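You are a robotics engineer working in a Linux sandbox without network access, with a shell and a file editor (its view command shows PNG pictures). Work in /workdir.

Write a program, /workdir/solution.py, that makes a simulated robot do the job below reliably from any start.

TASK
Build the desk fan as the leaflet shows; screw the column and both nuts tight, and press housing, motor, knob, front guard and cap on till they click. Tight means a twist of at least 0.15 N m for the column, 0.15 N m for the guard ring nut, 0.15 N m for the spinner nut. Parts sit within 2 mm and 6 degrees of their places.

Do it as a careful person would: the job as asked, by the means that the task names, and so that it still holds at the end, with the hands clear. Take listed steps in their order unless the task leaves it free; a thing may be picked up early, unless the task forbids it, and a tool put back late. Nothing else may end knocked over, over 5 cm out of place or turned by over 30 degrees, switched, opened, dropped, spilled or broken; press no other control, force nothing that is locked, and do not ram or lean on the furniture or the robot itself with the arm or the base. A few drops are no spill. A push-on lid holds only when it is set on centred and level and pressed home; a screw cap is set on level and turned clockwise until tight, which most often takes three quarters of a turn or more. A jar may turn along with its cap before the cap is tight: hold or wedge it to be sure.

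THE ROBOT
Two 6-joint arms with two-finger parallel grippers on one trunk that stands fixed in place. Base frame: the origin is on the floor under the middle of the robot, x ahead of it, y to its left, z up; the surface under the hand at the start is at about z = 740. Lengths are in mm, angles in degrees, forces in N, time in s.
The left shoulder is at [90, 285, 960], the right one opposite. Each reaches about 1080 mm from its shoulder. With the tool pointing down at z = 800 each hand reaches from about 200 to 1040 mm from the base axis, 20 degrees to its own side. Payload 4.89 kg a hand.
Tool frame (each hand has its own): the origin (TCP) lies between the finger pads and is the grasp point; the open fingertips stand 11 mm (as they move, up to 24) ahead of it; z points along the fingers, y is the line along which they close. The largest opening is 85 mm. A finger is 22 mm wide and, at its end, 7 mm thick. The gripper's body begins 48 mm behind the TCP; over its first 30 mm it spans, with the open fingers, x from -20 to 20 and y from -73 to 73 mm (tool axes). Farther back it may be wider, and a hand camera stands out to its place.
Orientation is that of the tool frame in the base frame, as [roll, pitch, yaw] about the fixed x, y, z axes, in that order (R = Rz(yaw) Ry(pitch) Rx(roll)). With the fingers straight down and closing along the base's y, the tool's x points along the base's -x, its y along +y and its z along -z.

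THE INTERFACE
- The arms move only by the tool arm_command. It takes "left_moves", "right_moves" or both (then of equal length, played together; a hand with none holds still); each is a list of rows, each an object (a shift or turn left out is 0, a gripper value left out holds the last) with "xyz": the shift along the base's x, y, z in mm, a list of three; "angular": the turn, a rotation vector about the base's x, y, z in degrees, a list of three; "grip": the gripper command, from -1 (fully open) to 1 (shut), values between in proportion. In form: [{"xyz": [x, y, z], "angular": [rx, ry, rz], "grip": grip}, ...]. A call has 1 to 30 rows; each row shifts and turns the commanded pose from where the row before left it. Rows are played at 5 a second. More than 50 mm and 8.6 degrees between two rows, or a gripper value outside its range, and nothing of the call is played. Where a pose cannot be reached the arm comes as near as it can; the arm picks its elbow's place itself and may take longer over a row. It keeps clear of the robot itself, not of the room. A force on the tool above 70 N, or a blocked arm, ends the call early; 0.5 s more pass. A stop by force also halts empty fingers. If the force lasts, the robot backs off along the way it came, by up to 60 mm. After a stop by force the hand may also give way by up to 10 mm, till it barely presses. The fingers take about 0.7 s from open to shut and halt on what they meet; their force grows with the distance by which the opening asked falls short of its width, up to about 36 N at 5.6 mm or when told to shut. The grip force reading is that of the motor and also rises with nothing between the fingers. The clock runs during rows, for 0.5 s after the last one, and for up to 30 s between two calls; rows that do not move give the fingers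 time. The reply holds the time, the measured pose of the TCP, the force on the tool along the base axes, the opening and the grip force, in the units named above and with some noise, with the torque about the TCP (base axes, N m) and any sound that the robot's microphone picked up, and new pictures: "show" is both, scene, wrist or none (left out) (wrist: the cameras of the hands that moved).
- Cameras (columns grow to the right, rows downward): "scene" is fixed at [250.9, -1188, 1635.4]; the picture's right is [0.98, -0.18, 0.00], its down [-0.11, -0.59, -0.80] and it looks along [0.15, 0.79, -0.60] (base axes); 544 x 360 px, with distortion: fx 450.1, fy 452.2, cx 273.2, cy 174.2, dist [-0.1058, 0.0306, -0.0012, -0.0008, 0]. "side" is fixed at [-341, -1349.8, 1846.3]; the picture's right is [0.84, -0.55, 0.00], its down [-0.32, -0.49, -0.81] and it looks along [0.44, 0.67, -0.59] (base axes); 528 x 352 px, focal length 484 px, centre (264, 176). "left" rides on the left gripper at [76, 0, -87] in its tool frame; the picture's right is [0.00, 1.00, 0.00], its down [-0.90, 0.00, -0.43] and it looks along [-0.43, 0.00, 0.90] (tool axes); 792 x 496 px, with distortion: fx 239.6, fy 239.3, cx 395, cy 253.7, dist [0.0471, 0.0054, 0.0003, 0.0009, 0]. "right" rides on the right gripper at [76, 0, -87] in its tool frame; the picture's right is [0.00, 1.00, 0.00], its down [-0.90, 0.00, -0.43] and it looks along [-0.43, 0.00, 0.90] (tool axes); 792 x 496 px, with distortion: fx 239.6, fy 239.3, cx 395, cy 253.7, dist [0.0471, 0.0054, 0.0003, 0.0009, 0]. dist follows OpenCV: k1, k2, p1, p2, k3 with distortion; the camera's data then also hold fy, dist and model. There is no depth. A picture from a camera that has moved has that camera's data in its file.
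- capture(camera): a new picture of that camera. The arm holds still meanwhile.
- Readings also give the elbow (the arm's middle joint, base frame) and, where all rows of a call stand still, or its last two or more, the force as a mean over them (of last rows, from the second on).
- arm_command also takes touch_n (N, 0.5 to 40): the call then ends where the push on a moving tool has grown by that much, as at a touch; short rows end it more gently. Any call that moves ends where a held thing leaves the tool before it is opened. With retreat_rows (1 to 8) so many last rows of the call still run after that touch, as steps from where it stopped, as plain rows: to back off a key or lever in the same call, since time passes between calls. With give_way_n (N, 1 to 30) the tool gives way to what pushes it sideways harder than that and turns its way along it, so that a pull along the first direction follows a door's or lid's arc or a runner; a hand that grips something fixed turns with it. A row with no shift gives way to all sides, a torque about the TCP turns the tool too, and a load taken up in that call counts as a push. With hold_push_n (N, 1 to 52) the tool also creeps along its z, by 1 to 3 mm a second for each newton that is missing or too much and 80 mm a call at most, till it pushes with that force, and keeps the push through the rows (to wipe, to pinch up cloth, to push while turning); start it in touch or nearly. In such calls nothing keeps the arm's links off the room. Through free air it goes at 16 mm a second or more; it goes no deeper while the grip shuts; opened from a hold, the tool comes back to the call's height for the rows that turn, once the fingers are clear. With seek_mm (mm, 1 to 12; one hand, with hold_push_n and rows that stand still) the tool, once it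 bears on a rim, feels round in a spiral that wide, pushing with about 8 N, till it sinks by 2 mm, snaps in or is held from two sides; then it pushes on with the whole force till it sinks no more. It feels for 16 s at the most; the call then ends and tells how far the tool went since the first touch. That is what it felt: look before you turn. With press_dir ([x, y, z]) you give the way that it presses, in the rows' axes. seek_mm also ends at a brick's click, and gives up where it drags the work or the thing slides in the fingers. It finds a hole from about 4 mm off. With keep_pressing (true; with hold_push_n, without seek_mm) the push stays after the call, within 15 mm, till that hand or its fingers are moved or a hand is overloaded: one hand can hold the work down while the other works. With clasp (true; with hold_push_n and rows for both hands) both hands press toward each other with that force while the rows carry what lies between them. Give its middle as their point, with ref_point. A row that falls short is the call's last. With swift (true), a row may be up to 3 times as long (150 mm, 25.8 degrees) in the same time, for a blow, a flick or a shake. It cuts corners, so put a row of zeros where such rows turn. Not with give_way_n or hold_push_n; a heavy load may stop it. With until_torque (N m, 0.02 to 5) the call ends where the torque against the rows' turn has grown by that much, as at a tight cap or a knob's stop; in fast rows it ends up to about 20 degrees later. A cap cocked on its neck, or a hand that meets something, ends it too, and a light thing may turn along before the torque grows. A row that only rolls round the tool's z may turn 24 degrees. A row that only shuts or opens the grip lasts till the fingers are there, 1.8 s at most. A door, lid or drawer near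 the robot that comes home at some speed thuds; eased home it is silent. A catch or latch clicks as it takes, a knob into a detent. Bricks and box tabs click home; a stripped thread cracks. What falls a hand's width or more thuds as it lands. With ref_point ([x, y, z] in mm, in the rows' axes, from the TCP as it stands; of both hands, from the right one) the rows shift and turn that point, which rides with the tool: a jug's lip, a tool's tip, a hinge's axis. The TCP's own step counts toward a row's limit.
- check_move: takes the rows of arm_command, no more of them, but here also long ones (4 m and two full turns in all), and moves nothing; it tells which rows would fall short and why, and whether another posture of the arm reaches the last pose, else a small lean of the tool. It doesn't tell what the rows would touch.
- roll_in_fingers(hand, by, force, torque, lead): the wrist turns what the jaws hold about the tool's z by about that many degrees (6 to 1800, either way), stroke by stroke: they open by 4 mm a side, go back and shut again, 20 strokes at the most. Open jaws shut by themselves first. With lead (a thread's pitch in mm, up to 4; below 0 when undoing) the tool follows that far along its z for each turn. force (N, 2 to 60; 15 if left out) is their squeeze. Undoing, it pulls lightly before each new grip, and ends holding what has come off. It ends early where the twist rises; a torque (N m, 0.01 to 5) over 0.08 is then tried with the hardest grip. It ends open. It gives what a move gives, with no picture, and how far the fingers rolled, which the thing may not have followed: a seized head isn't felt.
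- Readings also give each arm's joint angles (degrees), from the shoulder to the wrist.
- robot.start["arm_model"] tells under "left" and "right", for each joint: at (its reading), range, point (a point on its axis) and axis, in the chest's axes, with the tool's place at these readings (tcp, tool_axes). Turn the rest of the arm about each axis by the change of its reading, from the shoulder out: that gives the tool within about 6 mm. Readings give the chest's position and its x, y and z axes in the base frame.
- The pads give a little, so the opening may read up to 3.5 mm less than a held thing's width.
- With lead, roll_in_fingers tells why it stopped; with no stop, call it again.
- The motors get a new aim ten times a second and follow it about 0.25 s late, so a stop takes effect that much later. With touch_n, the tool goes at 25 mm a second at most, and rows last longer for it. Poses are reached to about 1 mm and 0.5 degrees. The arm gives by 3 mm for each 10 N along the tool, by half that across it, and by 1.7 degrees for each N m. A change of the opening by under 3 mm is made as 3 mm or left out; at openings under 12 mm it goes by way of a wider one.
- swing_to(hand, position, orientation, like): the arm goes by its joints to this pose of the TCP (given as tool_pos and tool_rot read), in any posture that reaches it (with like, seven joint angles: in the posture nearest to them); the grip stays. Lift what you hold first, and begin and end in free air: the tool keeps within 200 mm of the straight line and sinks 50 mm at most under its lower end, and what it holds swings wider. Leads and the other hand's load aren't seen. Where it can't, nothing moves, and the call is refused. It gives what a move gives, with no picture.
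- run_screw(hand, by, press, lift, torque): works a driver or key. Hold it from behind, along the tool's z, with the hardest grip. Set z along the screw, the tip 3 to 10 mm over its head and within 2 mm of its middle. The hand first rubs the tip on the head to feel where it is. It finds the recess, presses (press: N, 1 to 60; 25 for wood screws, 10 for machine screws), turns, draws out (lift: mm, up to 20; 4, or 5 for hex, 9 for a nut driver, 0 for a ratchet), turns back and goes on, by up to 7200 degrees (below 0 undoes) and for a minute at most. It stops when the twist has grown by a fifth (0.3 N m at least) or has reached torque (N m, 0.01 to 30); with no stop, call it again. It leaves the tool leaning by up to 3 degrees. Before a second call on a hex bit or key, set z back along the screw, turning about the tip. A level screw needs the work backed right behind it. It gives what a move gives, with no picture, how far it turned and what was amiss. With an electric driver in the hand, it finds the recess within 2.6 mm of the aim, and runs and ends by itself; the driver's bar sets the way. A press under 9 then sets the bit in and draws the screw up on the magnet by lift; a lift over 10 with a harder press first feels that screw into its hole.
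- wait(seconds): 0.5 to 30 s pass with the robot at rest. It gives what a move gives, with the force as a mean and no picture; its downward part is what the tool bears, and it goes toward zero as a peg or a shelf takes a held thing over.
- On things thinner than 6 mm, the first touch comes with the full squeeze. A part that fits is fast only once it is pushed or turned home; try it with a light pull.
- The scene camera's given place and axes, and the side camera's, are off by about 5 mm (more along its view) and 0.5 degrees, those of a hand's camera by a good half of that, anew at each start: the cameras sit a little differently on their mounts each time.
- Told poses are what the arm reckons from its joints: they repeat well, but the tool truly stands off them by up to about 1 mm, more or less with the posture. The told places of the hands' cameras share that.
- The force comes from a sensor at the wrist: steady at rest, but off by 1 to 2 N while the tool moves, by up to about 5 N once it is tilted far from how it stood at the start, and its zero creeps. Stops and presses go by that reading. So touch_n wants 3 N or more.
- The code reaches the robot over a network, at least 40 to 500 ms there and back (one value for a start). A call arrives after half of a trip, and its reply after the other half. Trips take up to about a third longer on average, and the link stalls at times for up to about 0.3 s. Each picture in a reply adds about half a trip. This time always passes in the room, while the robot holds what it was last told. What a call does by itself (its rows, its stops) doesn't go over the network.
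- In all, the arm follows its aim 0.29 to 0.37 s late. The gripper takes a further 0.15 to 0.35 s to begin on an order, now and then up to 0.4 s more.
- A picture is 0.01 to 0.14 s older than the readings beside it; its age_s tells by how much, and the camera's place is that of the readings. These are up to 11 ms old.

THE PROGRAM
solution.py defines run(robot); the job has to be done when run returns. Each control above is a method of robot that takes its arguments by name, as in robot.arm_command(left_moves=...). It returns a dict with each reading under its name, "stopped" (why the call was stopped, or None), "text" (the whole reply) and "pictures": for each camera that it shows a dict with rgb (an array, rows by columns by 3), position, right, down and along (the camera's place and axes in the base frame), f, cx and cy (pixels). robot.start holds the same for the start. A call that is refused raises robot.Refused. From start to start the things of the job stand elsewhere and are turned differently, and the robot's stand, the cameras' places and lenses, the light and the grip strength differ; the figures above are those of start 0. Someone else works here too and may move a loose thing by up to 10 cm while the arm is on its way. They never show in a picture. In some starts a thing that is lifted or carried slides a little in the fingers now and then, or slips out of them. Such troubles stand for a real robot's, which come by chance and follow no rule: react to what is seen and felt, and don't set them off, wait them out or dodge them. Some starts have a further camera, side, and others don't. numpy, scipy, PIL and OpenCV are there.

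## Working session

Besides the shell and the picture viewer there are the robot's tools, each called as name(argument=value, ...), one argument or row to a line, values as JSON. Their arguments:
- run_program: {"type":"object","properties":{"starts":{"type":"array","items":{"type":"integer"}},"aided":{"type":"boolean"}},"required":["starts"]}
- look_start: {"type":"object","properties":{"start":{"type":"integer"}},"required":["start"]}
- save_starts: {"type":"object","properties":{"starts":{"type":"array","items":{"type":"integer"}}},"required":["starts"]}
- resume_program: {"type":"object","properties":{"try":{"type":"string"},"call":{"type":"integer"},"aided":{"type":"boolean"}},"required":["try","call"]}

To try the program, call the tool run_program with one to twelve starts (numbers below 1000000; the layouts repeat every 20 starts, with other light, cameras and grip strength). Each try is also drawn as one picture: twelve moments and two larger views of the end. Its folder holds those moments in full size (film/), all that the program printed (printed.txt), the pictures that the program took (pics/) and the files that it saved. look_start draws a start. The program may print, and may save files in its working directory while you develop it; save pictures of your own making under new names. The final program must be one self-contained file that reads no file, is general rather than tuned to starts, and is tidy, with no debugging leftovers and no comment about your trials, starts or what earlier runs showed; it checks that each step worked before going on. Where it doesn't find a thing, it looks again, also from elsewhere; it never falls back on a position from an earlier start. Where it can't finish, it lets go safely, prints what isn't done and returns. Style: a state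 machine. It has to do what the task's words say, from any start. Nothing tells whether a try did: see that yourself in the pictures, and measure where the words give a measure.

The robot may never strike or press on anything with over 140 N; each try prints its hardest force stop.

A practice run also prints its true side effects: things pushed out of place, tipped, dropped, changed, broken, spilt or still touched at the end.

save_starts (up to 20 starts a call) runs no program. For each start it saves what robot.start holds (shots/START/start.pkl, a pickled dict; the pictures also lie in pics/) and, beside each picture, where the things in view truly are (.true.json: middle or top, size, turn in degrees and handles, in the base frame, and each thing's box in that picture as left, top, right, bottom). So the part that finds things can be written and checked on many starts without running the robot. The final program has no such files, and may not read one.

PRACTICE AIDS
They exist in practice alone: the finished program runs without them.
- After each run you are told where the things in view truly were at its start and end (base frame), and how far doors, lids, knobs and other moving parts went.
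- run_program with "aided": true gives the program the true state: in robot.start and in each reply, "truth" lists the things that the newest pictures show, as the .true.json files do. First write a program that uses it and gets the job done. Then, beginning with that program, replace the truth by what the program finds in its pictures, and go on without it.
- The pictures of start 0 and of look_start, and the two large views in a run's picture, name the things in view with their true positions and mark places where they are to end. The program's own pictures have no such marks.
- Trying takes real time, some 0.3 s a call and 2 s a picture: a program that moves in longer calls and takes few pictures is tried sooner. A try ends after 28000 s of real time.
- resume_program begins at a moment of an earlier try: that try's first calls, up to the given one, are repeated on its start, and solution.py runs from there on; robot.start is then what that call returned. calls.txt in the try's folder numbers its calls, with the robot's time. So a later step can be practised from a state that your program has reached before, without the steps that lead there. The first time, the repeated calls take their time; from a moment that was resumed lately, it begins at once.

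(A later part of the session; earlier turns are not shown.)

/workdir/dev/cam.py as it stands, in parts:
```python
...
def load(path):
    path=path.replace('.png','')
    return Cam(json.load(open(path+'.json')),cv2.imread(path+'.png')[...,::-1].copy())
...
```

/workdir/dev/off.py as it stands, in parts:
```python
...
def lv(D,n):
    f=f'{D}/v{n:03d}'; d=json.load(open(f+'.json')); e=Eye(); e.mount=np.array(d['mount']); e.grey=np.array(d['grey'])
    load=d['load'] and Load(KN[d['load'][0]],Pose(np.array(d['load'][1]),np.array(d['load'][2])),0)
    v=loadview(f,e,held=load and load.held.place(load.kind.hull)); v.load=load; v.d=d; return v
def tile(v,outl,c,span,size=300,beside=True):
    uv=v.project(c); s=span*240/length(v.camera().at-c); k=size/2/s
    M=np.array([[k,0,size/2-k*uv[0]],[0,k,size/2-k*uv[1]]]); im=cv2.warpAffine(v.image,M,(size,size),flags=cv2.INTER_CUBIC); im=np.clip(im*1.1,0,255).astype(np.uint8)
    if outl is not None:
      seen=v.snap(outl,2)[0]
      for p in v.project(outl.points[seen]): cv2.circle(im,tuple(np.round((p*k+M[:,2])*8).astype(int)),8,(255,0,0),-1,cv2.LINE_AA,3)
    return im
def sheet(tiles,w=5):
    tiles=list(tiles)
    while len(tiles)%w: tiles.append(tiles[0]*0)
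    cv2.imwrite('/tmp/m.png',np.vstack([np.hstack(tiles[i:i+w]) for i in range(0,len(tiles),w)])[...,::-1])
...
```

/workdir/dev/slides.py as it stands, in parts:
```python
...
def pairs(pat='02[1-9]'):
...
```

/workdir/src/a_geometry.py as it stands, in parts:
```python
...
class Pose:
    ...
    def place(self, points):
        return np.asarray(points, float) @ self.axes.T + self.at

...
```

```bash
cd /workdir; cat src/f_job.py
```

```text
# ---------------------------------------------------------------- the job

class Job:
    """The state machine. Each state is a method that returns the next one."""

    SETBACKS_A_STEP = 9
    SURVEY = [(440, 340), (580, 340), (720, 340), (720, 110), (580, 110), (440, 110)]
    SURVEY_HEIGHT = 1040.0

    def __init__(self, robot):
        self.robot = robot
        self.arms = [Arm(robot, side) for side in SIDES]
        self.bench = Bench(self.arms)
        self.calibrated = False
        self.fan_seen_by = None     # the arm that has measured the fan's place
        self.fan_is_lost = False
        self.plan = None
        self.gripped = None         # the view of the part when the fingers had closed on it
        self.begin_step(0)

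    def begin_step(self, done):
        self.done = done            # steps of the leaflet
        self.setbacks = self.moves_aside = 0
        self.bench.shunned = []
        self.fixed = False          # whether the part has clicked or is tight
        self.phantoms = []          # things taken for the part that were not there to grasp
        self.look_for([])

    def look_for(self, leads):
        """Begins a hunt for the step's part at these places."""
        self.leads, self.searched, self.likeliest, self.plan = leads, False, None, None
        return self.study

    @property
    def step(self):
        return STEPS[self.done]

    @property
    def seat(self):
        return self.bench.fan.pose @ self.step.seat(self.step.home)

    def run(self):
        state = self.set_up
        while state:
            try:
                state = state()
            except (Setback, self.robot.Refused) as setback:
                print(f"{state.__name__}: {setback}")
                self.setbacks += 1
                state = self.recover if self.setbacks <= self.SETBACKS_A_STEP else self.finish

    # -- helpers

    def arms_for(self, place):
        return sorted(self.arms, key=lambda arm: abs(arm.points[0][1] - place[1]))

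    def travel(self, arm, goals, into=()):
        """Goes to the first goal that has a free way; feelingly where that leads down in between things."""
        route = next(filter(None, (self.bench.route(arm, goal, into) for goal in islice(goals, 0, 24, 2))), None)
        if route is None:
            raise Setback(f"the {arm.side} hand has no free way")
        goal = route[-1]
        feelingly = bool(into) and length(route[-3].at - goal.at) > 8
        arm.follow(route[:-2] if feelingly else route)
        if feelingly and arm.feel(route[-2:], 5, 5):
            raise Setback("something is in the way")
        if length(goal.at - arm.pose.at) > 3 or length(rotation_vector(goal.axes @ arm.pose.axes.T)) > 2:
            arm.settle(goal, 1.0)

    def park(self, arm):
        if length(arm.park.at - arm.pose.at) > 10:
            self.travel(arm, [arm.park])

    def make_room_for(self, arm):
        for other in self.arms:
            if other is not arm:
                self.park(other)

    def survey(self):
        """Pictures of the whole table from above, by both hands."""
        views = []
        for arm in self.arms:
            self.make_room_for(arm)
            arm.open(FULL_GAP)
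            for x, y in self.SURVEY:
                place = fingers_down((x, arm.outward * y, self.SURVEY_HEIGHT), 0)
                if self.bench.hand_clearance([place], FULL_GAP) > 10:
                    self.travel(arm, [place])
                    views.append(arm.look())
        return views

    def take_stock(self, views):
        """Finds the fan and the loose parts; gives the latter in the leaflet's order, None for one not seen."""
        bench, kinds = self.bench, [step.kind for step in STEPS[self.done:]]
        chart = bench.room.chart(views)
        if self.calibrated:
            fan, = find_parts(chart, bench.room, [bench.fan.kind], near=bench.fan.middle)
            if fan and self.fan_is_lost:
                bench.fan = fan
            loose = find_parts(chart, bench.room, kinds, [bench.fan])
        else:
            bench.fan, *loose = find_parts(chart, bench.room, [fan_after(0)] + kinds)
        bench.loose, self.fan_seen_by, self.fan_is_lost = [thing for thing in loose if thing], None, False
        if bench.fan is None:
            raise Setback("the fan's base is not to be seen")
        return loose

    def look_down(self, arm, thing, yaw, distance=145.0):
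        heights = thing.kind.outline.points[:, 2]
        spot = thing.middle + max(heights.mean(), np.percentile(heights, 80)) * UP
        self.travel(arm, self.bench.outlooks(arm, spot, yaw, distance))
        return arm.look()

    def look_round(self, spot):
        """Views of a spot from all round."""
        views, (first, second) = [], self.arms_for(spot)
        at_work = first.pose.at[2] > 1150 > second.pose.at[2] and abs(spot[1]) < 150
        for arm in (second, first) if at_work else (first, second):
            arm.open(FULL_GAP)
            bearing = np.degrees(np.arctan2(*(spot - arm.points[0])[1::-1]))
            self.make_room_for(arm)
            for yaw in np.linspace(-140, 140, 5)[::1 if wrap(yaw_of(arm.pose) - bearing) < 0 else -1]:
                for pose in islice(self.bench.outlooks(arm, spot, bearing + yaw, 205, 27, 40), 0, 12, 3):
                    if self.bench.route(arm, pose):
                        self.travel(arm, [pose])
                        views.append(arm.look())
                        break
            if len(views) > 2:
                break
        return views

    def find_part(self, views, spot):
        """The step's part as the views show it near the spot, or None."""
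        seats = [self.seat.raised(rise) for rise in np.linspace(0, self.step.entry - self.step.home, 8)]
        finder = Finder(views, self.step.kind, spot, self.bench.room, self.bench.things() + self.phantoms)
        return finder.find(seats if length((self.seat.at - spot)[:2]) < Finder.RANGE else ())

    def examine(self, arm, thing, yaw):
        """The upright thing as the hand's camera sees it from straight above, and that view."""
        misses = 0
        for _ in range(4):
            view = self.look_down(arm, thing, yaw + 100 * misses)
            found = locate(view, thing)
            if found and length(found.middle - thing.middle) < 6:
                return found, view
            thing, misses = found or thing, misses + (found is None)
            if misses == 2:
                break
        raise Setback(f"the {thing.kind.name} is not where it was")

    def examine_fan(self, arm, yaw):
        """Measures the fan's place; looks from higher up where it has been moved."""
        bench = self.bench
        try:
            return self.examine(arm, bench.fan, yaw)[0]
        except Setback:
            self.fan_is_lost = True
            found = locate(self.look_down(arm, bench.fan, yaw, 250), bench.fan, 115)
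            if found is None:
                raise
        bench.fan = found
        found, self.fan_is_lost = self.examine(arm, found, yaw)[0], False
        return found

    def rise_in_seat(self, thing):
        """How far above its home a part sits in its seat; None if it is elsewhere or askew."""
        offset = thing.centre - self.seat.place(thing.kind.centre)
        twist = wrap(thing.yaw - Thing(thing.kind, self.seat).yaw, thing.kind.period or 1e-3)
        inside = length(offset[:2]) < 3 and offset[2] < self.step.entry - self.step.home
        return offset[2] if inside and thing.tilt < 9 and abs(twist) < 12 else None

    def first_plan(self, thing, arms):
        return next(self.bench.plans(thing, self.step, arms), None)

    def height_of_load(self):
        return (self.plan.arm.pose @ self.plan.load.held).at[2] - TABLE

    def is_fast(self, arm):
        """Whether the held part stays in the fan under a light pull."""
        arm.unload()
        pull = -arm.send([{"xyz": [0, 0, 2.2]}, {}, {}, {}])[arm.side + "_force"][2]
        arm.send([{"xyz": [0, 0, -2.2 + max(pull, 0) / 3.2]}])
        return pull > 3

    def set_down(self, arm, aside):
        """Puts the held part on the table, to be studied there."""
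        put = aside.pose @ arm.load.held.inverse()
        self.travel(arm, [put.raised(12)])
        arm.feel([put.raised(-6)], 2.5, 4)
        if arm.pose.at[2] > put.at[2] + 11:
            self.bench.room.strangers.append(Thing(STRANGER, upright(*aside.middle)))
            raise Setback("the place on the table is not free")
        arm.unload()
        arm.open(arm.load.width + 14)
        arm.follow([backed_off(arm.pose, 50)], 20)
        return self.look_for([aside.centre])

    # -- states

    def set_up(self):
        """Learns the room, each camera's mount, and where the parts are."""
        self.bench = Bench(self.arms)
        for arm in self.arms:
            arm.follow([arm.pose.raised(max(self.SURVEY_HEIGHT + 20 - arm.pose.at[2], 0))])
        views = self.survey()
        room = self.bench.room = Room.seen_in(views)
        table = np.array(list(product(np.arange(30, 400, 12) + room.front, range(-450, 450, 12), [TABLE])))
        for arm in self.arms:
            arm.eye.learn_grey([view for view in views if view.eye is arm.eye], table)
        self.take_stock(views)
        for arm in self.arms[::-1]:
            self.calibrate(arm)
        self.take_stock(views)
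        self.calibrated = True
        return self.choose

    def calibrate(self, arm):
        """Corrects the camera's mount from views of the base at several turns of the wrist."""
        self.make_room_for(arm)
        fan, views, starts = self.bench.fan, [], []
        bearing = np.degrees(np.arctan2(*(fan.middle - arm.points[0])[1::-1]))
        for yaw, distance in zip(range(-150, 151, 60), (150, 230) * 3):
            view = self.look_down(arm, fan, bearing + yaw, distance)
            found = locate(view, fan, 20)
            if found:
                views.append(view)
                starts.append(found.pose)
        if len(views) < 4:
            raise Setback("the fan's base is not where it was")
        if fit_outline(views, fan.kind.outline, starts[0], (6, 4, 2, 1.5), eye=arm.eye, starts=starts).support < 0.5:
            arm.eye.mount = np.zeros(6)
            raise Setback("the views of the fan's base do not agree")

    def search(self):
        """Looks the whole table over again."""
        bench, views = self.bench, self.survey()
        supposed = self.take_stock(views)[0]
        if supposed:
            bench.loose.remove(supposed)
        found = []
        for x, y in product(np.arange(90, 600, 200), np.arange(100, Room.WIDTH, 205)):
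            spot = np.array([bench.room.front + x, bench.room.left - y, TABLE + 15])
            found.append(self.find_part(sorted(views, key=lambda view: length(view.camera().at - spot))[:4], spot))
        self.leads, self.searched = [], True
        for thing in sorted(filter(None, found), key=lambda thing: -thing.score)[:4]:
            if all(length(thing.centre - lead) > 40 for lead in self.leads):
                self.leads.append(thing.centre)
        self.leads.append(self.seat.at + 15 * UP)
        return self.study

    def study(self):
        """Looks from all round at a place where the part may be, to learn how it lies."""
        if self.leads and not self.fan_is_lost:
            spot = self.leads.pop(0)
            thing = self.find_part(self.look_round(spot), spot)
            if thing and length(thing.centre - spot) > 60:
                thing = self.find_part(self.look_round(thing.centre), thing.centre)
            self.likeliest = max(filter(None, (thing, self.likeliest)), key=lambda thing: thing.score, default=None)
            if thing is None or thing.score < Finder.SURE:
                return self.study
        elif not self.searched:
            return self.search
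        if self.likeliest is None:
            raise Setback(f"the {self.step.kind.name} is not to be found")
        self.bench.loose.insert(0, self.likeliest)
        return self.choose

    def choose(self):
        """Picks the next part of the leaflet, and the arm for it."""
        if self.done == len(STEPS):
            return self.finish
        bench, step = self.bench, self.step
        thing = next((thing for thing in bench.loose if thing.kind is step.kind), None)
        if thing is None:
            return self.look_for([])
        if not thing.stands and not thing.studied:
            bench.loose.remove(thing)
            return self.look_for([thing.centre])
        rise, arms = self.rise_in_seat(thing), self.arms_for(thing.middle)
        if rise is None:
            self.plan = self.first_plan(thing, arms)
        elif rise < 2 and (self.fixed or step.fixing == "lay"):
            bench.loose.remove(thing)
            return self.advance
        else:
            thing.pose = self.seat.raised(rise)
            self.plan = next(bench.plans_in_seat(thing, rise, arms), None) or self.first_plan(thing, arms)
        if self.plan is None or self.moves_aside > 7:
            raise Setback(f"the {step.kind.name} cannot be taken as it lies")
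        return self.inspect if thing.stands else self.pick

    def inspect(self):
        """Measures the fan and the part with the hand that is to join them."""
        arm, thing = self.plan.arm, self.plan.thing
        self.make_room_for(arm)
        arm.open(self.plan.gap)
        if self.fan_seen_by is not arm and not self.plan.aside:
            self.bench.fan, self.fan_seen_by = self.examine_fan(arm, yaw_of(self.plan.put)), arm
        thing.pose = self.examine(arm, thing, yaw_of(self.plan.pick))[0].pose
        plan = self.first_plan(thing, [arm])
        if plan is None:
            self.moves_aside += 1
            return self.choose
        self.plan = plan
        return self.pick

    def pick(self):
        plan, arm = self.plan, self.plan.arm
        self.make_room_for(arm)
        if abs(arm.gap - plan.gap) > 2:
            arm.open(plan.gap)
        approach = plan.pick.axes[:, 2]
        depth = ((plan.pick.at - plan.thing.hull()) @ approach).max() + tip_ahead(plan.load.width)
        hover = backed_off(plan.pick, min(depth + 14, 70))
        self.travel(arm, [hover], [self.bench.fan] if plan.thing.overlaps(self.bench.fan) else [])
        arm.settle(hover, 0.6)
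        if arm.feel([plan.pick], 5, 5):
            arm.follow([backed_off(arm.pose, 2)])
            if length(arm.pose.at - plan.pick.at) > 4.5:
                raise Setback(f"the fingers met something on the way to the {plan.thing.kind.name}")
        arm.shut_on(plan.load)
        slack = arm.pose.local(plan.thing.pose.at) - plan.load.held.at
        plan.load.held = plan.load.held.shifted(slack * (1, 0, 1))
        self.bench.loose.remove(plan.thing)
        if plan.aside:
            return self.move_aside
        self.gripped = arm.look()
        return self.insert if plan.in_seat else self.carry

    def move_aside(self):
        """Stands the part where it can be taken from straight above, or turns it nearer to that."""
        self.moves_aside += 1
        return self.set_down(self.plan.arm, self.plan.aside)

    def carry(self):
        """Brings the part over its seat, and checks the hold and the fan's place there."""
        plan, arm, step, fan = self.plan, self.plan.arm, self.step, self.bench.fan
        for fan_checked in (False, True):
            plan.put = self.bench.seat_for(arm, plan.load, step, plan.put)
            if plan.put is None:
                raise Setback(f"the seat of the {step.kind.name} is out of reach")
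            self.travel(arm, [plan.put.raised(step.entry - step.home + 5)], [self.bench.fan])
            view = arm.look()
            if has_slid(self.gripped, view):
                raise Setback(f"the {step.kind.name} has slid in the fingers")
            fit = fit_outline([view], fan.kind.outline, fan.pose)
            if fan_checked or (fit.in_sight > 0.1 and fit.support > 0.5 and length(fit.pose.at - fan.pose.at) < 2.5):
                return self.insert
            found = self.examine_fan(arm, yaw_of(plan.put))
            if length(found.middle - fan.middle) > 1.2:
                self.bench.fan = found

    def insert(self):
        """Lowers the part into its seat, feeling for the way in where it catches."""
        plan, arm, step = self.plan, self.plan.arm, self.step
        arm.clicked = False
        arm.settle(plan.put.raised(self.height_of_load() - step.home))
        for help_in in ({}, {"seek_mm": 4}, {}, {"seek_mm": 5}, None):
            sink = self.height_of_load() - step.start + (0.5 if step.kind is REAR_GUARD else 3)
            arm.feel([arm.pose.raised(-sink)], 3, 4)
            if self.height_of_load() < step.start + 3:
                return {"lay": self.release, "click": self.press, "screw": self.screw}[step.fixing]
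            if help_in and has_slid(self.gripped, arm.look()):
                raise Setback(f"the {step.kind.name} has slid in the fingers")
            if help_in is not None:
                arm.send([{}] * 4, hold_push_n=8, **help_in)
                arm.unload()
        raise Setback(f"the {step.kind.name} does not go into its seat")

    def press(self):
        arm = self.plan.arm
        for force in (18, 28, 38):
            if not arm.clicked:
                arm.send([{}] * 6, hold_push_n=force)
        if not arm.clicked and not self.is_fast(arm):
            raise Setback(f"the {self.step.kind.name} does not click")
        return self.release

    def wind_back(self):
        """Lets go of the nut, turns the wrist back as far as is free, and grips again."""
        arm, load, grip = self.plan.arm, self.plan.load, self.step.kind.grip
        nut = arm.pose @ load.held
        arm.unload()
        arm.open(load.width + 10)
        arm.send([{"angular": [0, 0, 20]}] * (self.bench.free_turn(arm, 1) // 20) + [{}])
        arm.settle(fingers_down(nut.at + (grip.tips[2] + tip_ahead(grip.width)) * UP, yaw_of(arm.pose)), 0.6)
        arm.shut_on(load)
        load.held = upright(0, 0, arm.pose.at[2] - nut.at[2]) @ Pose(np.zeros(3), load.held.axes)

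    def turn_on(self, pace, push, torque):
        """One clockwise stroke; gives whether the twist grew to torque."""
        arm = self.plan.arm
        rows = [{"angular": [0, 0, -pace]}] * min(self.bench.free_turn(arm, -1) // pace, 30)
        return bool(rows and arm.send(rows, hold_push_n=push, until_torque=torque)["stopped"])

    def screw(self):
        """Runs the thread down till it bears."""
        for _ in range(16):
            if self.bench.free_turn(self.plan.arm, -1) < 120:
                self.wind_back()
            if self.turn_on(10, 8, 0.13) and self.height_of_load() < self.step.home + 2:
                return self.tighten
        raise Setback(f"the {self.step.kind.name} does not run down its thread")

    def tighten(self):
        for torque in (0.24, 0.24, 0.2, 0.2):
            self.wind_back()
            if self.turn_on(4, 14, torque):
                return self.release
        raise Setback(f"the {self.step.kind.name} does not get tight")

    def release(self):
        arm = self.plan.arm
        self.fixed = True
        arm.unload()
        arm.open(arm.load.width + (6 if self.step.kind is WEIGHT else 10))
        arm.follow([arm.pose.raised(30)], 12)
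        return self.verify

    def verify(self):
        """Looks whether the fan shows the part in its seat."""
        arm, bench, seated = self.plan.arm, self.bench, Thing(self.step.kind, self.seat)
        bench.loose.append(seated)
        try:
            fan, view = self.examine(arm, Thing(fan_after(self.done + 1), bench.fan.pose), yaw_of(arm.pose))
        finally:
            bench.loose.remove(seated)
        if colour_share(view, seated, seated.kind.filled) < 0.3:
            raise Setback(f"the {seated.kind.name} does not show in its seat")
        bench.fan.pose, self.fan_seen_by = fan.pose, arm
        return self.advance

    def advance(self):
        self.bench.fan = Thing(fan_after(self.done + 1), self.bench.fan.pose)
        self.begin_step(self.done + 1)
        return self.choose

    def recover(self):
        """Frees the hands, and starts to look for the part."""
        reply = self.robot.wait(seconds=1.5)
        for arm in self.arms:
            arm.read(reply)
        if not self.calibrated:
            return self.set_up
        plan, bench, self.fan_seen_by = self.plan, self.bench, None
        if plan is None:
            return self.look_for([])
        arm, part = plan.arm, Thing(plan.load.kind, plan.arm.pose @ plan.load.held)
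        if plan.thing in bench.loose:
            part = plan.thing
            bench.loose.remove(part)
            bench.shunned.append(plan.pick)
            if part.studied and part.score < Finder.SURE and self.setbacks % 3 == 0:
                self.phantoms.append(part)
        over_fan = length(part.middle - bench.fan.middle) < 75
        in_fan = over_fan and not plan.aside and self.height_of_load() < self.step.entry
        if arm.load and not (in_fan and self.step.fixing != "lay" and self.is_fast(arm)):
            if in_fan:
                arm.follow([arm.pose.raised(self.step.entry + 8 - self.height_of_load())], 8)
            aside = bench.spot_for(arm, arm.load, plan.aside.pose.axes[2] if plan.aside else UP, arm.pose)
            if aside is None:
                raise Setback(f"there is no place for the {arm.load.kind.name}")
            return self.set_down(arm, aside)
        arm.unload()
        arm.open(max(plan.load.width + 8, arm.gap))
        if arm.pose.at[2] < self.SURVEY_HEIGHT:
            arm.follow([backed_off(arm.pose, 40)], 10)
        leads = [part.middle + 15 * UP]
        if length(part.middle - bench.fan.middle) < 130:
            leads.insert(0 if over_fan or self.fixed else 1, self.seat.at + 15 * UP)
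        return self.look_for(leads)

    def finish(self):
        """Lets go, takes the hands clear and tells what is not done."""
        for arm in self.arms:
            try:
                if arm.load:
                    arm.feel([arm.pose.raised(TABLE - arm.pose.at[2])], 4, 4)
                    arm.open(arm.gap + 12)
                self.park(arm)
            except (Setback, self.robot.Refused) as setback:
                print(f"the {arm.side} hand stays where it is: {setback}")
        missing = [step.kind.name for step in STEPS[self.done:]]
        print("not fitted: " + ", ".join(missing) if missing else "the fan is built")


def run(robot):
    Job(robot).run()
```

```bash
cd /workdir; cat dev/z_debug.py dev/off.py dev/slides.py dev/hs.py dev/ctx.sh dev/lg.sh dev/sum.sh dev/fp.py; ls runs | tail -30; df -h . | tail -1
```

```text
# ---- development only
import json as _json, pickle as _pickle, time as _time, os as _os, sys as _sys, glob as _glob, traceback as _tb
_D=dict(n=0,t=0,calls=0,truth={})
_TN={'fan':'desk fan base','motor':'desk fan motor'}
def _r(v,k=1): return np.round(np.asarray(v,float),k).tolist()
def _log(*a):
    with open('log.txt','a') as f: print(*a,file=f)
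def _note(reply):
    _D['t']=reply.get('time',_D['t']); _D['calls']+=1
    if 'truth' in reply and reply.get('pictures'):
        for n in {t['name'] for t in reply['truth']}: _D['truth'][n]=[dict(t,seen=_D['n']+1) for t in reply['truth'] if t['name']==n]
def _truth(name,at):
    c=_D['truth'].get(_TN.get(name,name))
    return c and min(c,key=lambda t:length(np.subtract(t['centre'][:2],at[:2])))
def _true(name,at):
    t=_truth(name,at)
    return f"err {_r(at-t['centre'])} tyaw {t['yaw']} tilt {t['tilt']} foot {t['foot_top_z'][0]}" if t else ''
class _Robot:
    def __init__(s,r): s.r=r; s.start=r.start; s.Refused=r.Refused
    def __getattr__(s,n):
        def f(**k):
            reply=getattr(s.r,n)(**k); _note(reply)
            ex=[l[:150] for l in reply['text'].split('\n') if l.strip() and not l.startswith(('time','left_','right_','chest','left joints','right joints','truth','picture'))]
            o={a:b for a,b in k.items() if not a.endswith('_moves')}; h='left' if 'left_moves' in k else 'right'
            if n=='arm_command' and (ex or set(o)-{'show'} or 'grip' in k[h+'_moves'][0]):
                _log(f"      c{_D['calls']} {h[0]} {len(k[h+'_moves'])}x {o} p{reply[h+'_tool_pos']} r{reply[h+'_tool_rot']} F{reply[h+'_force']} T{reply[h+'_wrist_torque']} g{reply[h+'_finger_gap']}",*ex)
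            for h,p in (reply.get('pictures') or {}).items(): _D['pic']=p
            return reply
        return f
_look=Arm.look
def look(self):
    v=_look(self); _D['n']+=1; v.name=f"v{_D['n']:03d}"; v.n=_D['n']
    cv2.imwrite(v.name+'.png',_D['pic']['rgb'][...,::-1],[cv2.IMWRITE_PNG_COMPRESSION,1]); d={k:(x.tolist() if hasattr(x,'tolist') else x) for k,x in _D['pic'].items() if k!='rgb'}
    d.update(tool_at=v.tool.at.tolist(),tool_axes=v.tool.axes.tolist(),gap=v.gap,side=self.side,mount=self.eye.mount.tolist(),grey=self.eye.grey.tolist(),load=self.load and [self.load.kind.name,self.load.held.at.tolist(),self.load.held.axes.tolist()],done=_D['job'].done,truth=_D['truth'])
    _json.dump(d,open(v.name+'.json','w')); return v
Arm.look=look
_locate=locate
def locate(view,thing,*a):
    f=_locate(view,thing,*a); g=f or thing; ft=fit_outline([view],g.kind.outline,g.pose,(1.5,))
    _log(f"    {view.name} locate {thing.kind.name} {'ok' if f else 'NONE'} at {_r(g.middle[:2])} yaw {rotation_vector(g.pose.axes)[2]:.1f} moved {length(g.middle-thing.middle):.1f} sup {ft.support:.2f} sight {ft.in_sight:.2f} col {colour_share(view,g,g.kind.filled):.2f}/{colour_share(view,g,g.kind.empty):.2f}",_true(thing.kind.name,g.centre))
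    return f
_hs=has_slid
def has_slid(a,view):
    self=_D['job']; arm=self.plan.arm; f=_hs(a,view); fan=self.bench.fan; ft=fit_outline([view],fan.kind.outline,fan.pose)
    _log(f"    {view.name} inhand slid {f} gap {arm.gap}",_true(arm.load.kind.name,(arm.pose@arm.load.held).place(arm.load.kind.centre)),f"fan {ft.in_sight:.2f} {ft.support:.2f} {length(ft.pose.at-fan.pose.at):.1f}"); return f
_cal=Job.calibrate
def calibrate(self,arm): _cal(self,arm); _log('    mount',arm.side,_r(arm.eye.mount,2))
Job.calibrate=calibrate
_ts=Job.take_stock
def take_stock(self,views):
    r=_ts(self,views); _log('    stock',[(t.kind.name[-6:],int(t.tilt),_r(t.middle[:2],0),round(t.score,2)) for t in self.bench.things()]); return r
Job.take_stock=take_stock
def _pack(t): return (t.kind.name,t.pose.at,t.pose.axes)
def _snap(self):
    b=self.bench; r=b.room
    return dict(done=self.done,eyes=[(a.eye.mount,a.eye.grey) for a in self.arms],room=(r.front,r.left,r.easel.at,r.easel.axes,[_pack(t) for t in r.strangers]),fan=_pack(b.fan),loose=[_pack(t) for t in b.loose])
def _case(views,kind,spot):
    _pickle.dump(dict(_snap(_D['job']),views=[v.n for v in views],kind=kind.name,spot=spot,truth=_D['truth'].get(_TN.get(kind.name,kind.name))),open(f"case_{_D['n']:03d}.pkl",'wb'))
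_fp=Job.find_part
def find_part(self,views,spot):
    kind=self.step.kind; near=len(views)!=4 or views[-1].n==_D['n'] and views[0].n==_D['n']-3
    if near: _case(views,kind,spot)
    f=_fp(self,views,spot)
    if near or f: _log(f"    {'case' if near else 'tile'}_{_D['n']:03d} {kind.name} {len(views)} views spot {_r(spot,0)}",f"FOUND {_r(f.centre,0)} t{f.tilt:.0f} score {f.score:.2f} {_true(kind.name,f.centre)}" if f else f"NONE {_true(kind.name,spot)}")
    return f
Job.find_part=find_part
def _state(name):
    f=getattr(Job,name)
    def g(self):
        if name=='choose': _pickle.dump(_snap(self),open(f"state_{_D['calls']}.pkl",'wb'))
        x=''
        if self.plan and name in('release','press','screw','tighten'): x=f'h {self.height_of_load():.1f} (start {self.step.start} home {self.step.home})'
        if name=='choose' and self.done and self.setbacks+self.moves_aside==0: k=STEPS[self.done-1].kind.name; x='now '+str([(t['centre'],t['tilt']) for t in _D['truth'].get(_TN.get(k,k),[])])
        if name=='pick': p=self.plan; x=f"{p.arm.side} {p.thing.kind.name} tilt {angle_between(-p.pick.axes[:,2],UP):.0f} aside {p.aside and (_r(p.aside.middle,0),int(p.aside.tilt))}"
        _log(f"[{self.done}] {name} c{_D['calls']} t{_D['t']:.0f} real {_time.time()-_D['t0']:.0f} {x}")
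        try: return f(self)
        except Setback as e: _log('  SETBACK',e); raise
    g.__name__=name; setattr(Job,name,g)
for _n in _STATES: _state(_n)
def _make(robot):
    _D['t0']=_time.time(); job=_D['job']=Job(_Robot(robot))
    if _RESUME:
        s=_pickle.load(open(_RESUME,'rb')); job.done=s['done']; job.calibrated=True; K={k.name:k for k in [st.kind for st in STEPS]+[STRANGER,fan_after(job.done)]}
        un=lambda p:Thing(K[p[0]],Pose(p[1],p[2]))
        for a,(m,g) in zip(job.arms,s['eyes']): a.eye.mount,a.eye.grey=m,g
        r=s['room']; job.bench.room=Room(r[0],r[1],Pose(r[2],r[3]),220.,[un(p) for p in r[4]]); job.bench.fan=un(s['fan']); job.bench.loose=[un(p) for p in s['loose']]
        job.set_up=job.choose
    return job
def run(robot): _make(robot).run()
import sys,glob,json,time,pickle; sys.path.insert(0,'/workdir/dev')
import numpy as np,cv2
from lay import layout
src=''.join(open(f).read() for f in sorted(glob.glob('/workdir/src/[a-y]_*.py')))
import types
S=types.ModuleType('S'); sys.modules['S']=S; exec(compile(src,'S','exec'),S.__dict__); globals().update({k:v for k,v in S.__dict__.items() if not k.startswith('__')})
TN={'fan':'desk fan base','motor':'desk fan motor'}; BASE=fan_after(0); KINDS=[BASE]+[s.kind for s in STEPS]
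def loadview(f,eye,gap=85,held=None):
    f=f.replace('.png',''); d=json.load(open(f+'.json')); d['rgb']=cv2.imread(f+'.png')[...,::-1]
    r,dn,al=(np.array(d[k]) for k in ('right','down','along'))
    if 'tool_at' in d: tool=Pose(np.array(d['tool_at']),np.array(d['tool_axes'])); gap=d['gap']
    else:
        x=-0.902*dn-0.431*al; z=-0.431*dn+0.902*al; R=np.c_[x,r,z]; tool=Pose(np.array(d['position'])-R@CAMERA_IN_TOOL,R)
    return View(eye,d,tool,gap,held)
def survey(k):
    D=glob.glob(f'/workdir/runs/01[89]_start{k}')[0]; eyes={h:Eye() for h in SIDES}; V=[]
    for h in SIDES:
        v=[loadview(f,eyes[h]) for f in sorted(glob.glob(f'{D}/sv*_{h}.png'))]; V+=v
    room=Room.seen_in(V); pts=np.array([(room.front+x,y,TABLE) for x in range(30,400,12) for y in range(-450,450,12)],float)
    for e in eyes.values(): e.learn_grey([v for v in V if v.eye is e],pts)
    return eyes,V,room
KN={k.name:k for k in KINDS}
def lv(D,n):
    f=f'{D}/v{n:03d}'; d=json.load(open(f+'.json')); e=Eye(); e.mount=np.array(d['mount']); e.grey=np.array(d['grey'])
    load=d['load'] and Load(KN[d['load'][0]],Pose(np.array(d['load'][1]),np.array(d['load'][2])),0)
    v=loadview(f,e,held=load and load.held.place(load.kind.hull)); v.load=load; v.d=d; return v
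def tile(v,outl,c,span,size=300,beside=True):
    uv=v.project(c); s=span*240/length(v.camera().at-c); k=size/2/s
    M=np.array([[k,0,size/2-k*uv[0]],[0,k,size/2-k*uv[1]]]); im=cv2.warpAffine(v.image,M,(size,size),flags=cv2.INTER_CUBIC); im=np.clip(im*1.1,0,255).astype(np.uint8)
    if outl is not None:
      seen=v.snap(outl,2)[0]
      for p in v.project(outl.points[seen]): cv2.circle(im,tuple(np.round((p*k+M[:,2])*8).astype(int)),8,(255,0,0),-1,cv2.LINE_AA,3)
    return im
def sheet(tiles,w=5):
    tiles=list(tiles)
    while len(tiles)%w: tiles.append(tiles[0]*0)
    cv2.imwrite('/tmp/m.png',np.vstack([np.hstack(tiles[i:i+w]) for i in range(0,len(tiles),w)])[...,::-1])
def cases(pre='024',kind=''):
    import re
    for f in sum([sorted(glob.glob(f'/workdir/runs/{p}*/case_*.pkl')) for p in pre.split(',')],[]):
        c=pickle.load(open(f,'rb'))
        if re.search(kind,c['kind']) and c['truth']:
            c['D']=f.rsplit('/',1)[0]; c['id']=f.split('/')[-2].replace('_start','s')+':'+f[-7:-4]; c['t']=min(c['truth'],key=lambda t:length(np.subtract(t['centre'][:2],c['spot'][:2]))); yield c
def case_world(c):
    K=dict(KN); K.update({k.name:k for k in (STRANGER,fan_after(c['done'] if not c['id'].startswith('024') else 0))}); un=lambda p:Thing(K[p[0]],Pose(p[1],p[2])); r=c['room']
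    room=Room(r[0],r[1],Pose(r[2],r[3]),220.,[un(p) for p in r[4]]); return [lv(c['D'],n) for n in c['views']],room,[un(c['fan'])]+[un(p) for p in c['loose']]+room.strangers
from off import *
def pairs(pat='02[1-9]'):
  for D in sorted(glob.glob(f'/workdir/runs/{pat}_*')):
    first=None
    for f in sorted(glob.glob(D+'/v*.json')):
        d=json.load(open(f)); L=d.get('load'); n=int(f[-8:-5])
        if not L or not d.get('truth'): first=None; continue
        k=KN[L[0]]; P=Pose(np.array(d['tool_at']),np.array(d['tool_axes'])); th=Thing(k,P@Pose(np.array(L[1]),np.array(L[2])))
        t=min(d['truth'][TN.get(k.name,k.name)],key=lambda t:length(th.centre-t['centre']))
        if t.get('seen',n)!=n: continue
        e=P.local(t['centre']); now=dict(n=n,e=e,tilt=t['tilt'],gap=d['gap'],k=k,twist=wrap(t['yaw']-yaw_of(P)),D=D,z=t['centre'][2])
        if first is None or first['k'] is not k: first=now if t['foot_top_z'][0]<741.5 else None
        else: yield first,now
if __name__=='__main__':
    last=None
    for a,b in pairs():
        if (length(b['e']-a['e'])>2.0 or abs(a['tilt']-b['tilt'])>2) and last is not a:
            last=a; print(f"{a['D'][-10:].replace('start','')} {a['n']}>{b['n']} {a['k'].name[-9:]} {np.round(b['e']-a['e']).astype(int).tolist()} t{a['tilt']}>{b['tilt']} g{a['gap']}>{b['gap']}".replace(', ',','),end=' | ')
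from slides import *
import multiprocessing as mp
cv2.setNumThreads(1)
def one(p):
    a,b=p; va,vb=lv(a['D'],a['n']),lv(b['D'],b['n']); k=a['k']; H=va.load.held; t0=time.process_time()
    A,B=hold_seen(va,k,H),hold_seen(vb,k,H); N=B.pose@A.pose.inverse()@H
    d=N.place(k.centre)-H.place(k.centre); tw=rotation_vector(H.axes.T@N.axes)
    return k.name,a['D'][-10:]+f":{a['n']}>{b['n']}",d,b['e']-a['e'],N.at-H.at,tw,wrap(b['twist']-a['twist']),A.score,B.score,(A.pose.at-H.at)[2],time.process_time()-t0
if __name__=='__main__':
    P=sorted([p for p in pairs(sys.argv[1]) if __import__('re').search(sys.argv[2],p[0]['k'].name)],key=lambda p:p[0]['k'].name); R=mp.Pool(2).map(one,P,8); r1=lambda x:str(np.round(x,1).tolist()).replace(' ','')
    for k in sorted({r[0] for r in R}):
        Q=[r for r in R if r[0]==k]; dz=np.array([r[2][2]-r[3][2] for r in Q])
        print(k[-9:],len(Q),'dz err',r1([dz.mean(),dz.std(),abs(dz).max()]),'foot',r1(max(length(r[4][:2]) for r in Q)),'tilt',r1(max(length(r[5][:2]) for r in Q)),'z0',r1(np.percentile([r[9] for r in Q],(0,100))),'score %.2f ratio %.2f'%(min(r[7] for r in Q),min(r[8]/r[7] for r in Q)),'cpu',r1(np.median([r[10] for r in Q])))
        for r in Q:
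            if abs(r[2][2])>1.5 or abs(r[3][2])>2.2 or length(r[4][:2])>1.5 or (k=='base cover' and max(abs(r[5][2]),abs(r[6]))>1.5): print('    ',r[1].replace('start',''),'d',r1(r[2]),'true',r1(r[3]),'foot',r1(r[4]),'rot',r1(r[5]),r1(r[6]),'%.2f %.2f'%r[7:9])
#!/bin/bash
# ctx.sh run regex before after [nth] : log context round a match
n=$(grep -nE "$2" /workdir/runs/$1/log.txt | sed -n "${5:-1}p" | cut -d: -f1)
sed -n "$((n-$3>0?n-$3:1)),$((n+$4))p" /workdir/runs/$1/log.txt | sed -E "s/^ +//; s/ tilt 0//; s/, /,/g; s/ foot 740.0//; s/stopped in row ([0-9]+) \([a-z]+ hand\): (.{22}).*/stop\1 \2/; s/'//g; s/ real [0-9]+//; s/ \{\}//; s/(\.[0-9]) *([0-9]*)\]/\1]/g" | ([ -z "$R" ] && sed -E 's/ r\[[^]]*\]//; s/ T\[[^]]*\]//' || cat) | cut -c1-${W:-160}
#!/bin/bash
# lg.sh dir regex [from-step] [to-step]
awk -v a=${3:-0} -v b=${4:-99} '/^\[/{k=substr($1,2)+0} k>=a&&k<=b' /workdir/runs/$1/log.txt | grep -E "$2" | sed -E "s/^ +//; s/ tilt 0//; s/ r\[[^]]*\]//; s/, /,/g; s/ foot 740.0//; s/stopped in row ([0-9]+) \([a-z]+ hand\): (.{12}).*/stop\1 \2/; s/'//g; s/ real [0-9]+//" | cut -c1-${W:-150}
#!/bin/bash
# sum.sh prefix : one line per run, with setbacks
for d in /workdir/runs/$1*; do echo "== $(basename $d): $(grep -E '^\[' $d/log.txt | tail -1 | cut -c1-50) | $(tail -1 $d/printed.txt | cut -c1-90)"; awk '/^\[/{s=$1" "$2" "$3} /SETBACK/{print "   ",s,$0}' $d/log.txt | cut -c1-130 | head -${2:-8}; done
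from off import *
import os,multiprocessing as mp
cv2.setNumThreads(1)
def draw(v,th,span,size):
    im=tile(v,None,th.centre,span,size); L=Looks(th.kind); way=np.argmax(L.WAYS@unit(th.pose.local(v.camera().at)-th.kind.centre))
    uv=v.project(th.centre); s=span*240/length(v.camera().at-th.centre); k=size/2/s
    for p in v.project(th.pose.place(L.edges[way,:70])): cv2.circle(im,tuple(np.round(((p-uv)*k+size/2)*8).astype(int)),5,(255,0,0),-1,cv2.LINE_AA,3)
    return im
def one(c):
    V,room,things=case_world(c); t=c['t']; t0=time.process_time(); kind=KN[c['kind']]
    spot=c['spot']
    if os.environ.get('NEG'):
        kind=KN[np.random.default_rng(int(c['id'][-3:])+int(os.environ['NEG'])).choice([k for k in KN if k not in(c['kind'],'fan')])]
        things=things+[Thing(STRANGER,upright(*t['centre'][:2],740))]
    f=Finder(V,kind,spot,room,things).find()
    if f is None: return ("" if os.environ.get('NEG') else f"{c['id']} {kind.name[-7:]} NONE"),[]
    if os.environ.get('NEG'):
        tr=json.load(open(f"{c['D']}/v{c['views'][-1]:03d}.json"))['truth'].get(TN.get(kind.name,kind.name),[]); real=any(length(f.centre-x['centre'])<6 for x in tr)
        return f"{kind.name[-7:]} {f.score:.2f}{'R' if real else ''}",[draw(v,f,1.8*np.hypot(kind.reach,kind.height/2),130) for v in (V+V)[:5]]*bool(not real and f.score>float(os.environ.get("TH",0.5)))
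    tt=t['tilt']; tt=min(tt,180-tt) if kind.reversible else tt; e=f.centre-t['centre']
    bad=bool(length(e)>3.5 or abs(f.tilt-tt)>9)
    return f"{'BAD' if bad else 'ok '} {c['id']} {kind.name[-7:]} s{f.score:.2f} e{np.round(e).astype(int).tolist()} t{f.tilt:.0f}/{tt}{' S' if f.stands else ''}".replace(', ',',') if bad or os.environ.get('V') else f"{kind.name[-4:]} {f.score:.2f}",[draw(v,f,1.5*np.hypot(kind.reach,kind.height/2),130) for v in (V+V)[:5]]*(bad or bool(os.environ.get('ALL')))
if __name__=='__main__':
    C=sorted(cases(sys.argv[1],sys.argv[2]),key=lambda c:c['kind'])
    if len(sys.argv)>3: C=[c for c in C if __import__('re').search(sys.argv[3],c['id'])]
    R=mp.Pool(2).map(one,C,1)
    print(' | '.join(sorted(r[0] for r in R) if os.environ.get('NEG') else [r[0] for r in R ]),len(R)); T=sum([r[1] for r in R],[])
    if T: sheet(T[:100],10)
019_start17
019_start18
019_start19
020_start12
021_start0
021_start1
021_start12
022_start0
022_start2
022_start3
022_start4
022_start5
022_start6
022_start7
022_start8
023_start1
023_start2
023_start4
024_start12
024_start14
024_start6
024_start7
024_start8
024_start9
025_start0
025_start1
025_start2
025_start3
025_start4
025_start9
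/dev/vda        252G  5.7G   76G   7% /
```

```bash
cd /workdir/dev; python3 slides.py; cat > ih2.py <<'E'
from slides import *
P=list(pairs('025')); seen={}
for a,b in P:
    if a['k'].name not in seen: seen[a['k'].name]=(a,b)
T=[]
for a,b in seen.values():
    for x in (a,b):
        v=lv(x['D'],x['n']); k=x['k']; T.append(tile(v,None,(v.tool@v.load.held).place(k.centre),max(40,k.girth*1.1),200))
sheet(T,8)
E
python3 ih2.py
```

```text
022_3 147>148 column [0,0,5] t0>1 g27.1>27.1 | 022_7 34>35 st weight [2,-1,0] t0>0 g56.0>56.0 | 025_0 50>51 st weight [1,1,2] t0>0 g56.0>56.0 | 025_0 63>64 ed switch [-1,-2,1] t0>0 g20.0>20.0 | 025_0 67>68 tery pack [-1,2,1] t0>0 g34.0>34.0 | 025_0 71>72 ase cover [0,-2,0] t0>0 g36.8>36.4 | 025_0 138>140 ear guard [-1,-1,-2] t0>1 g5.2>5.2 | 025_2 39>40 tery pack [0,0,1] t0>4 g34.1>34.1 | 025_4 78>79 column [0,1,4] t0>0 g27.5>27.2 | 025_4 101>104 ear guard [1,0,2] t4>3 g3.7>3.7 | 025_4 112>113 ear guard [1,1,3] t2>2 g6.5>3.1 | 025_4 129>133 ear guard [-1,-1,-6] t3>10 g6.5>4.1 | 025_9 123>124 ont guard [0,-1,7] t0>0 g37.8>36.8 | 
```

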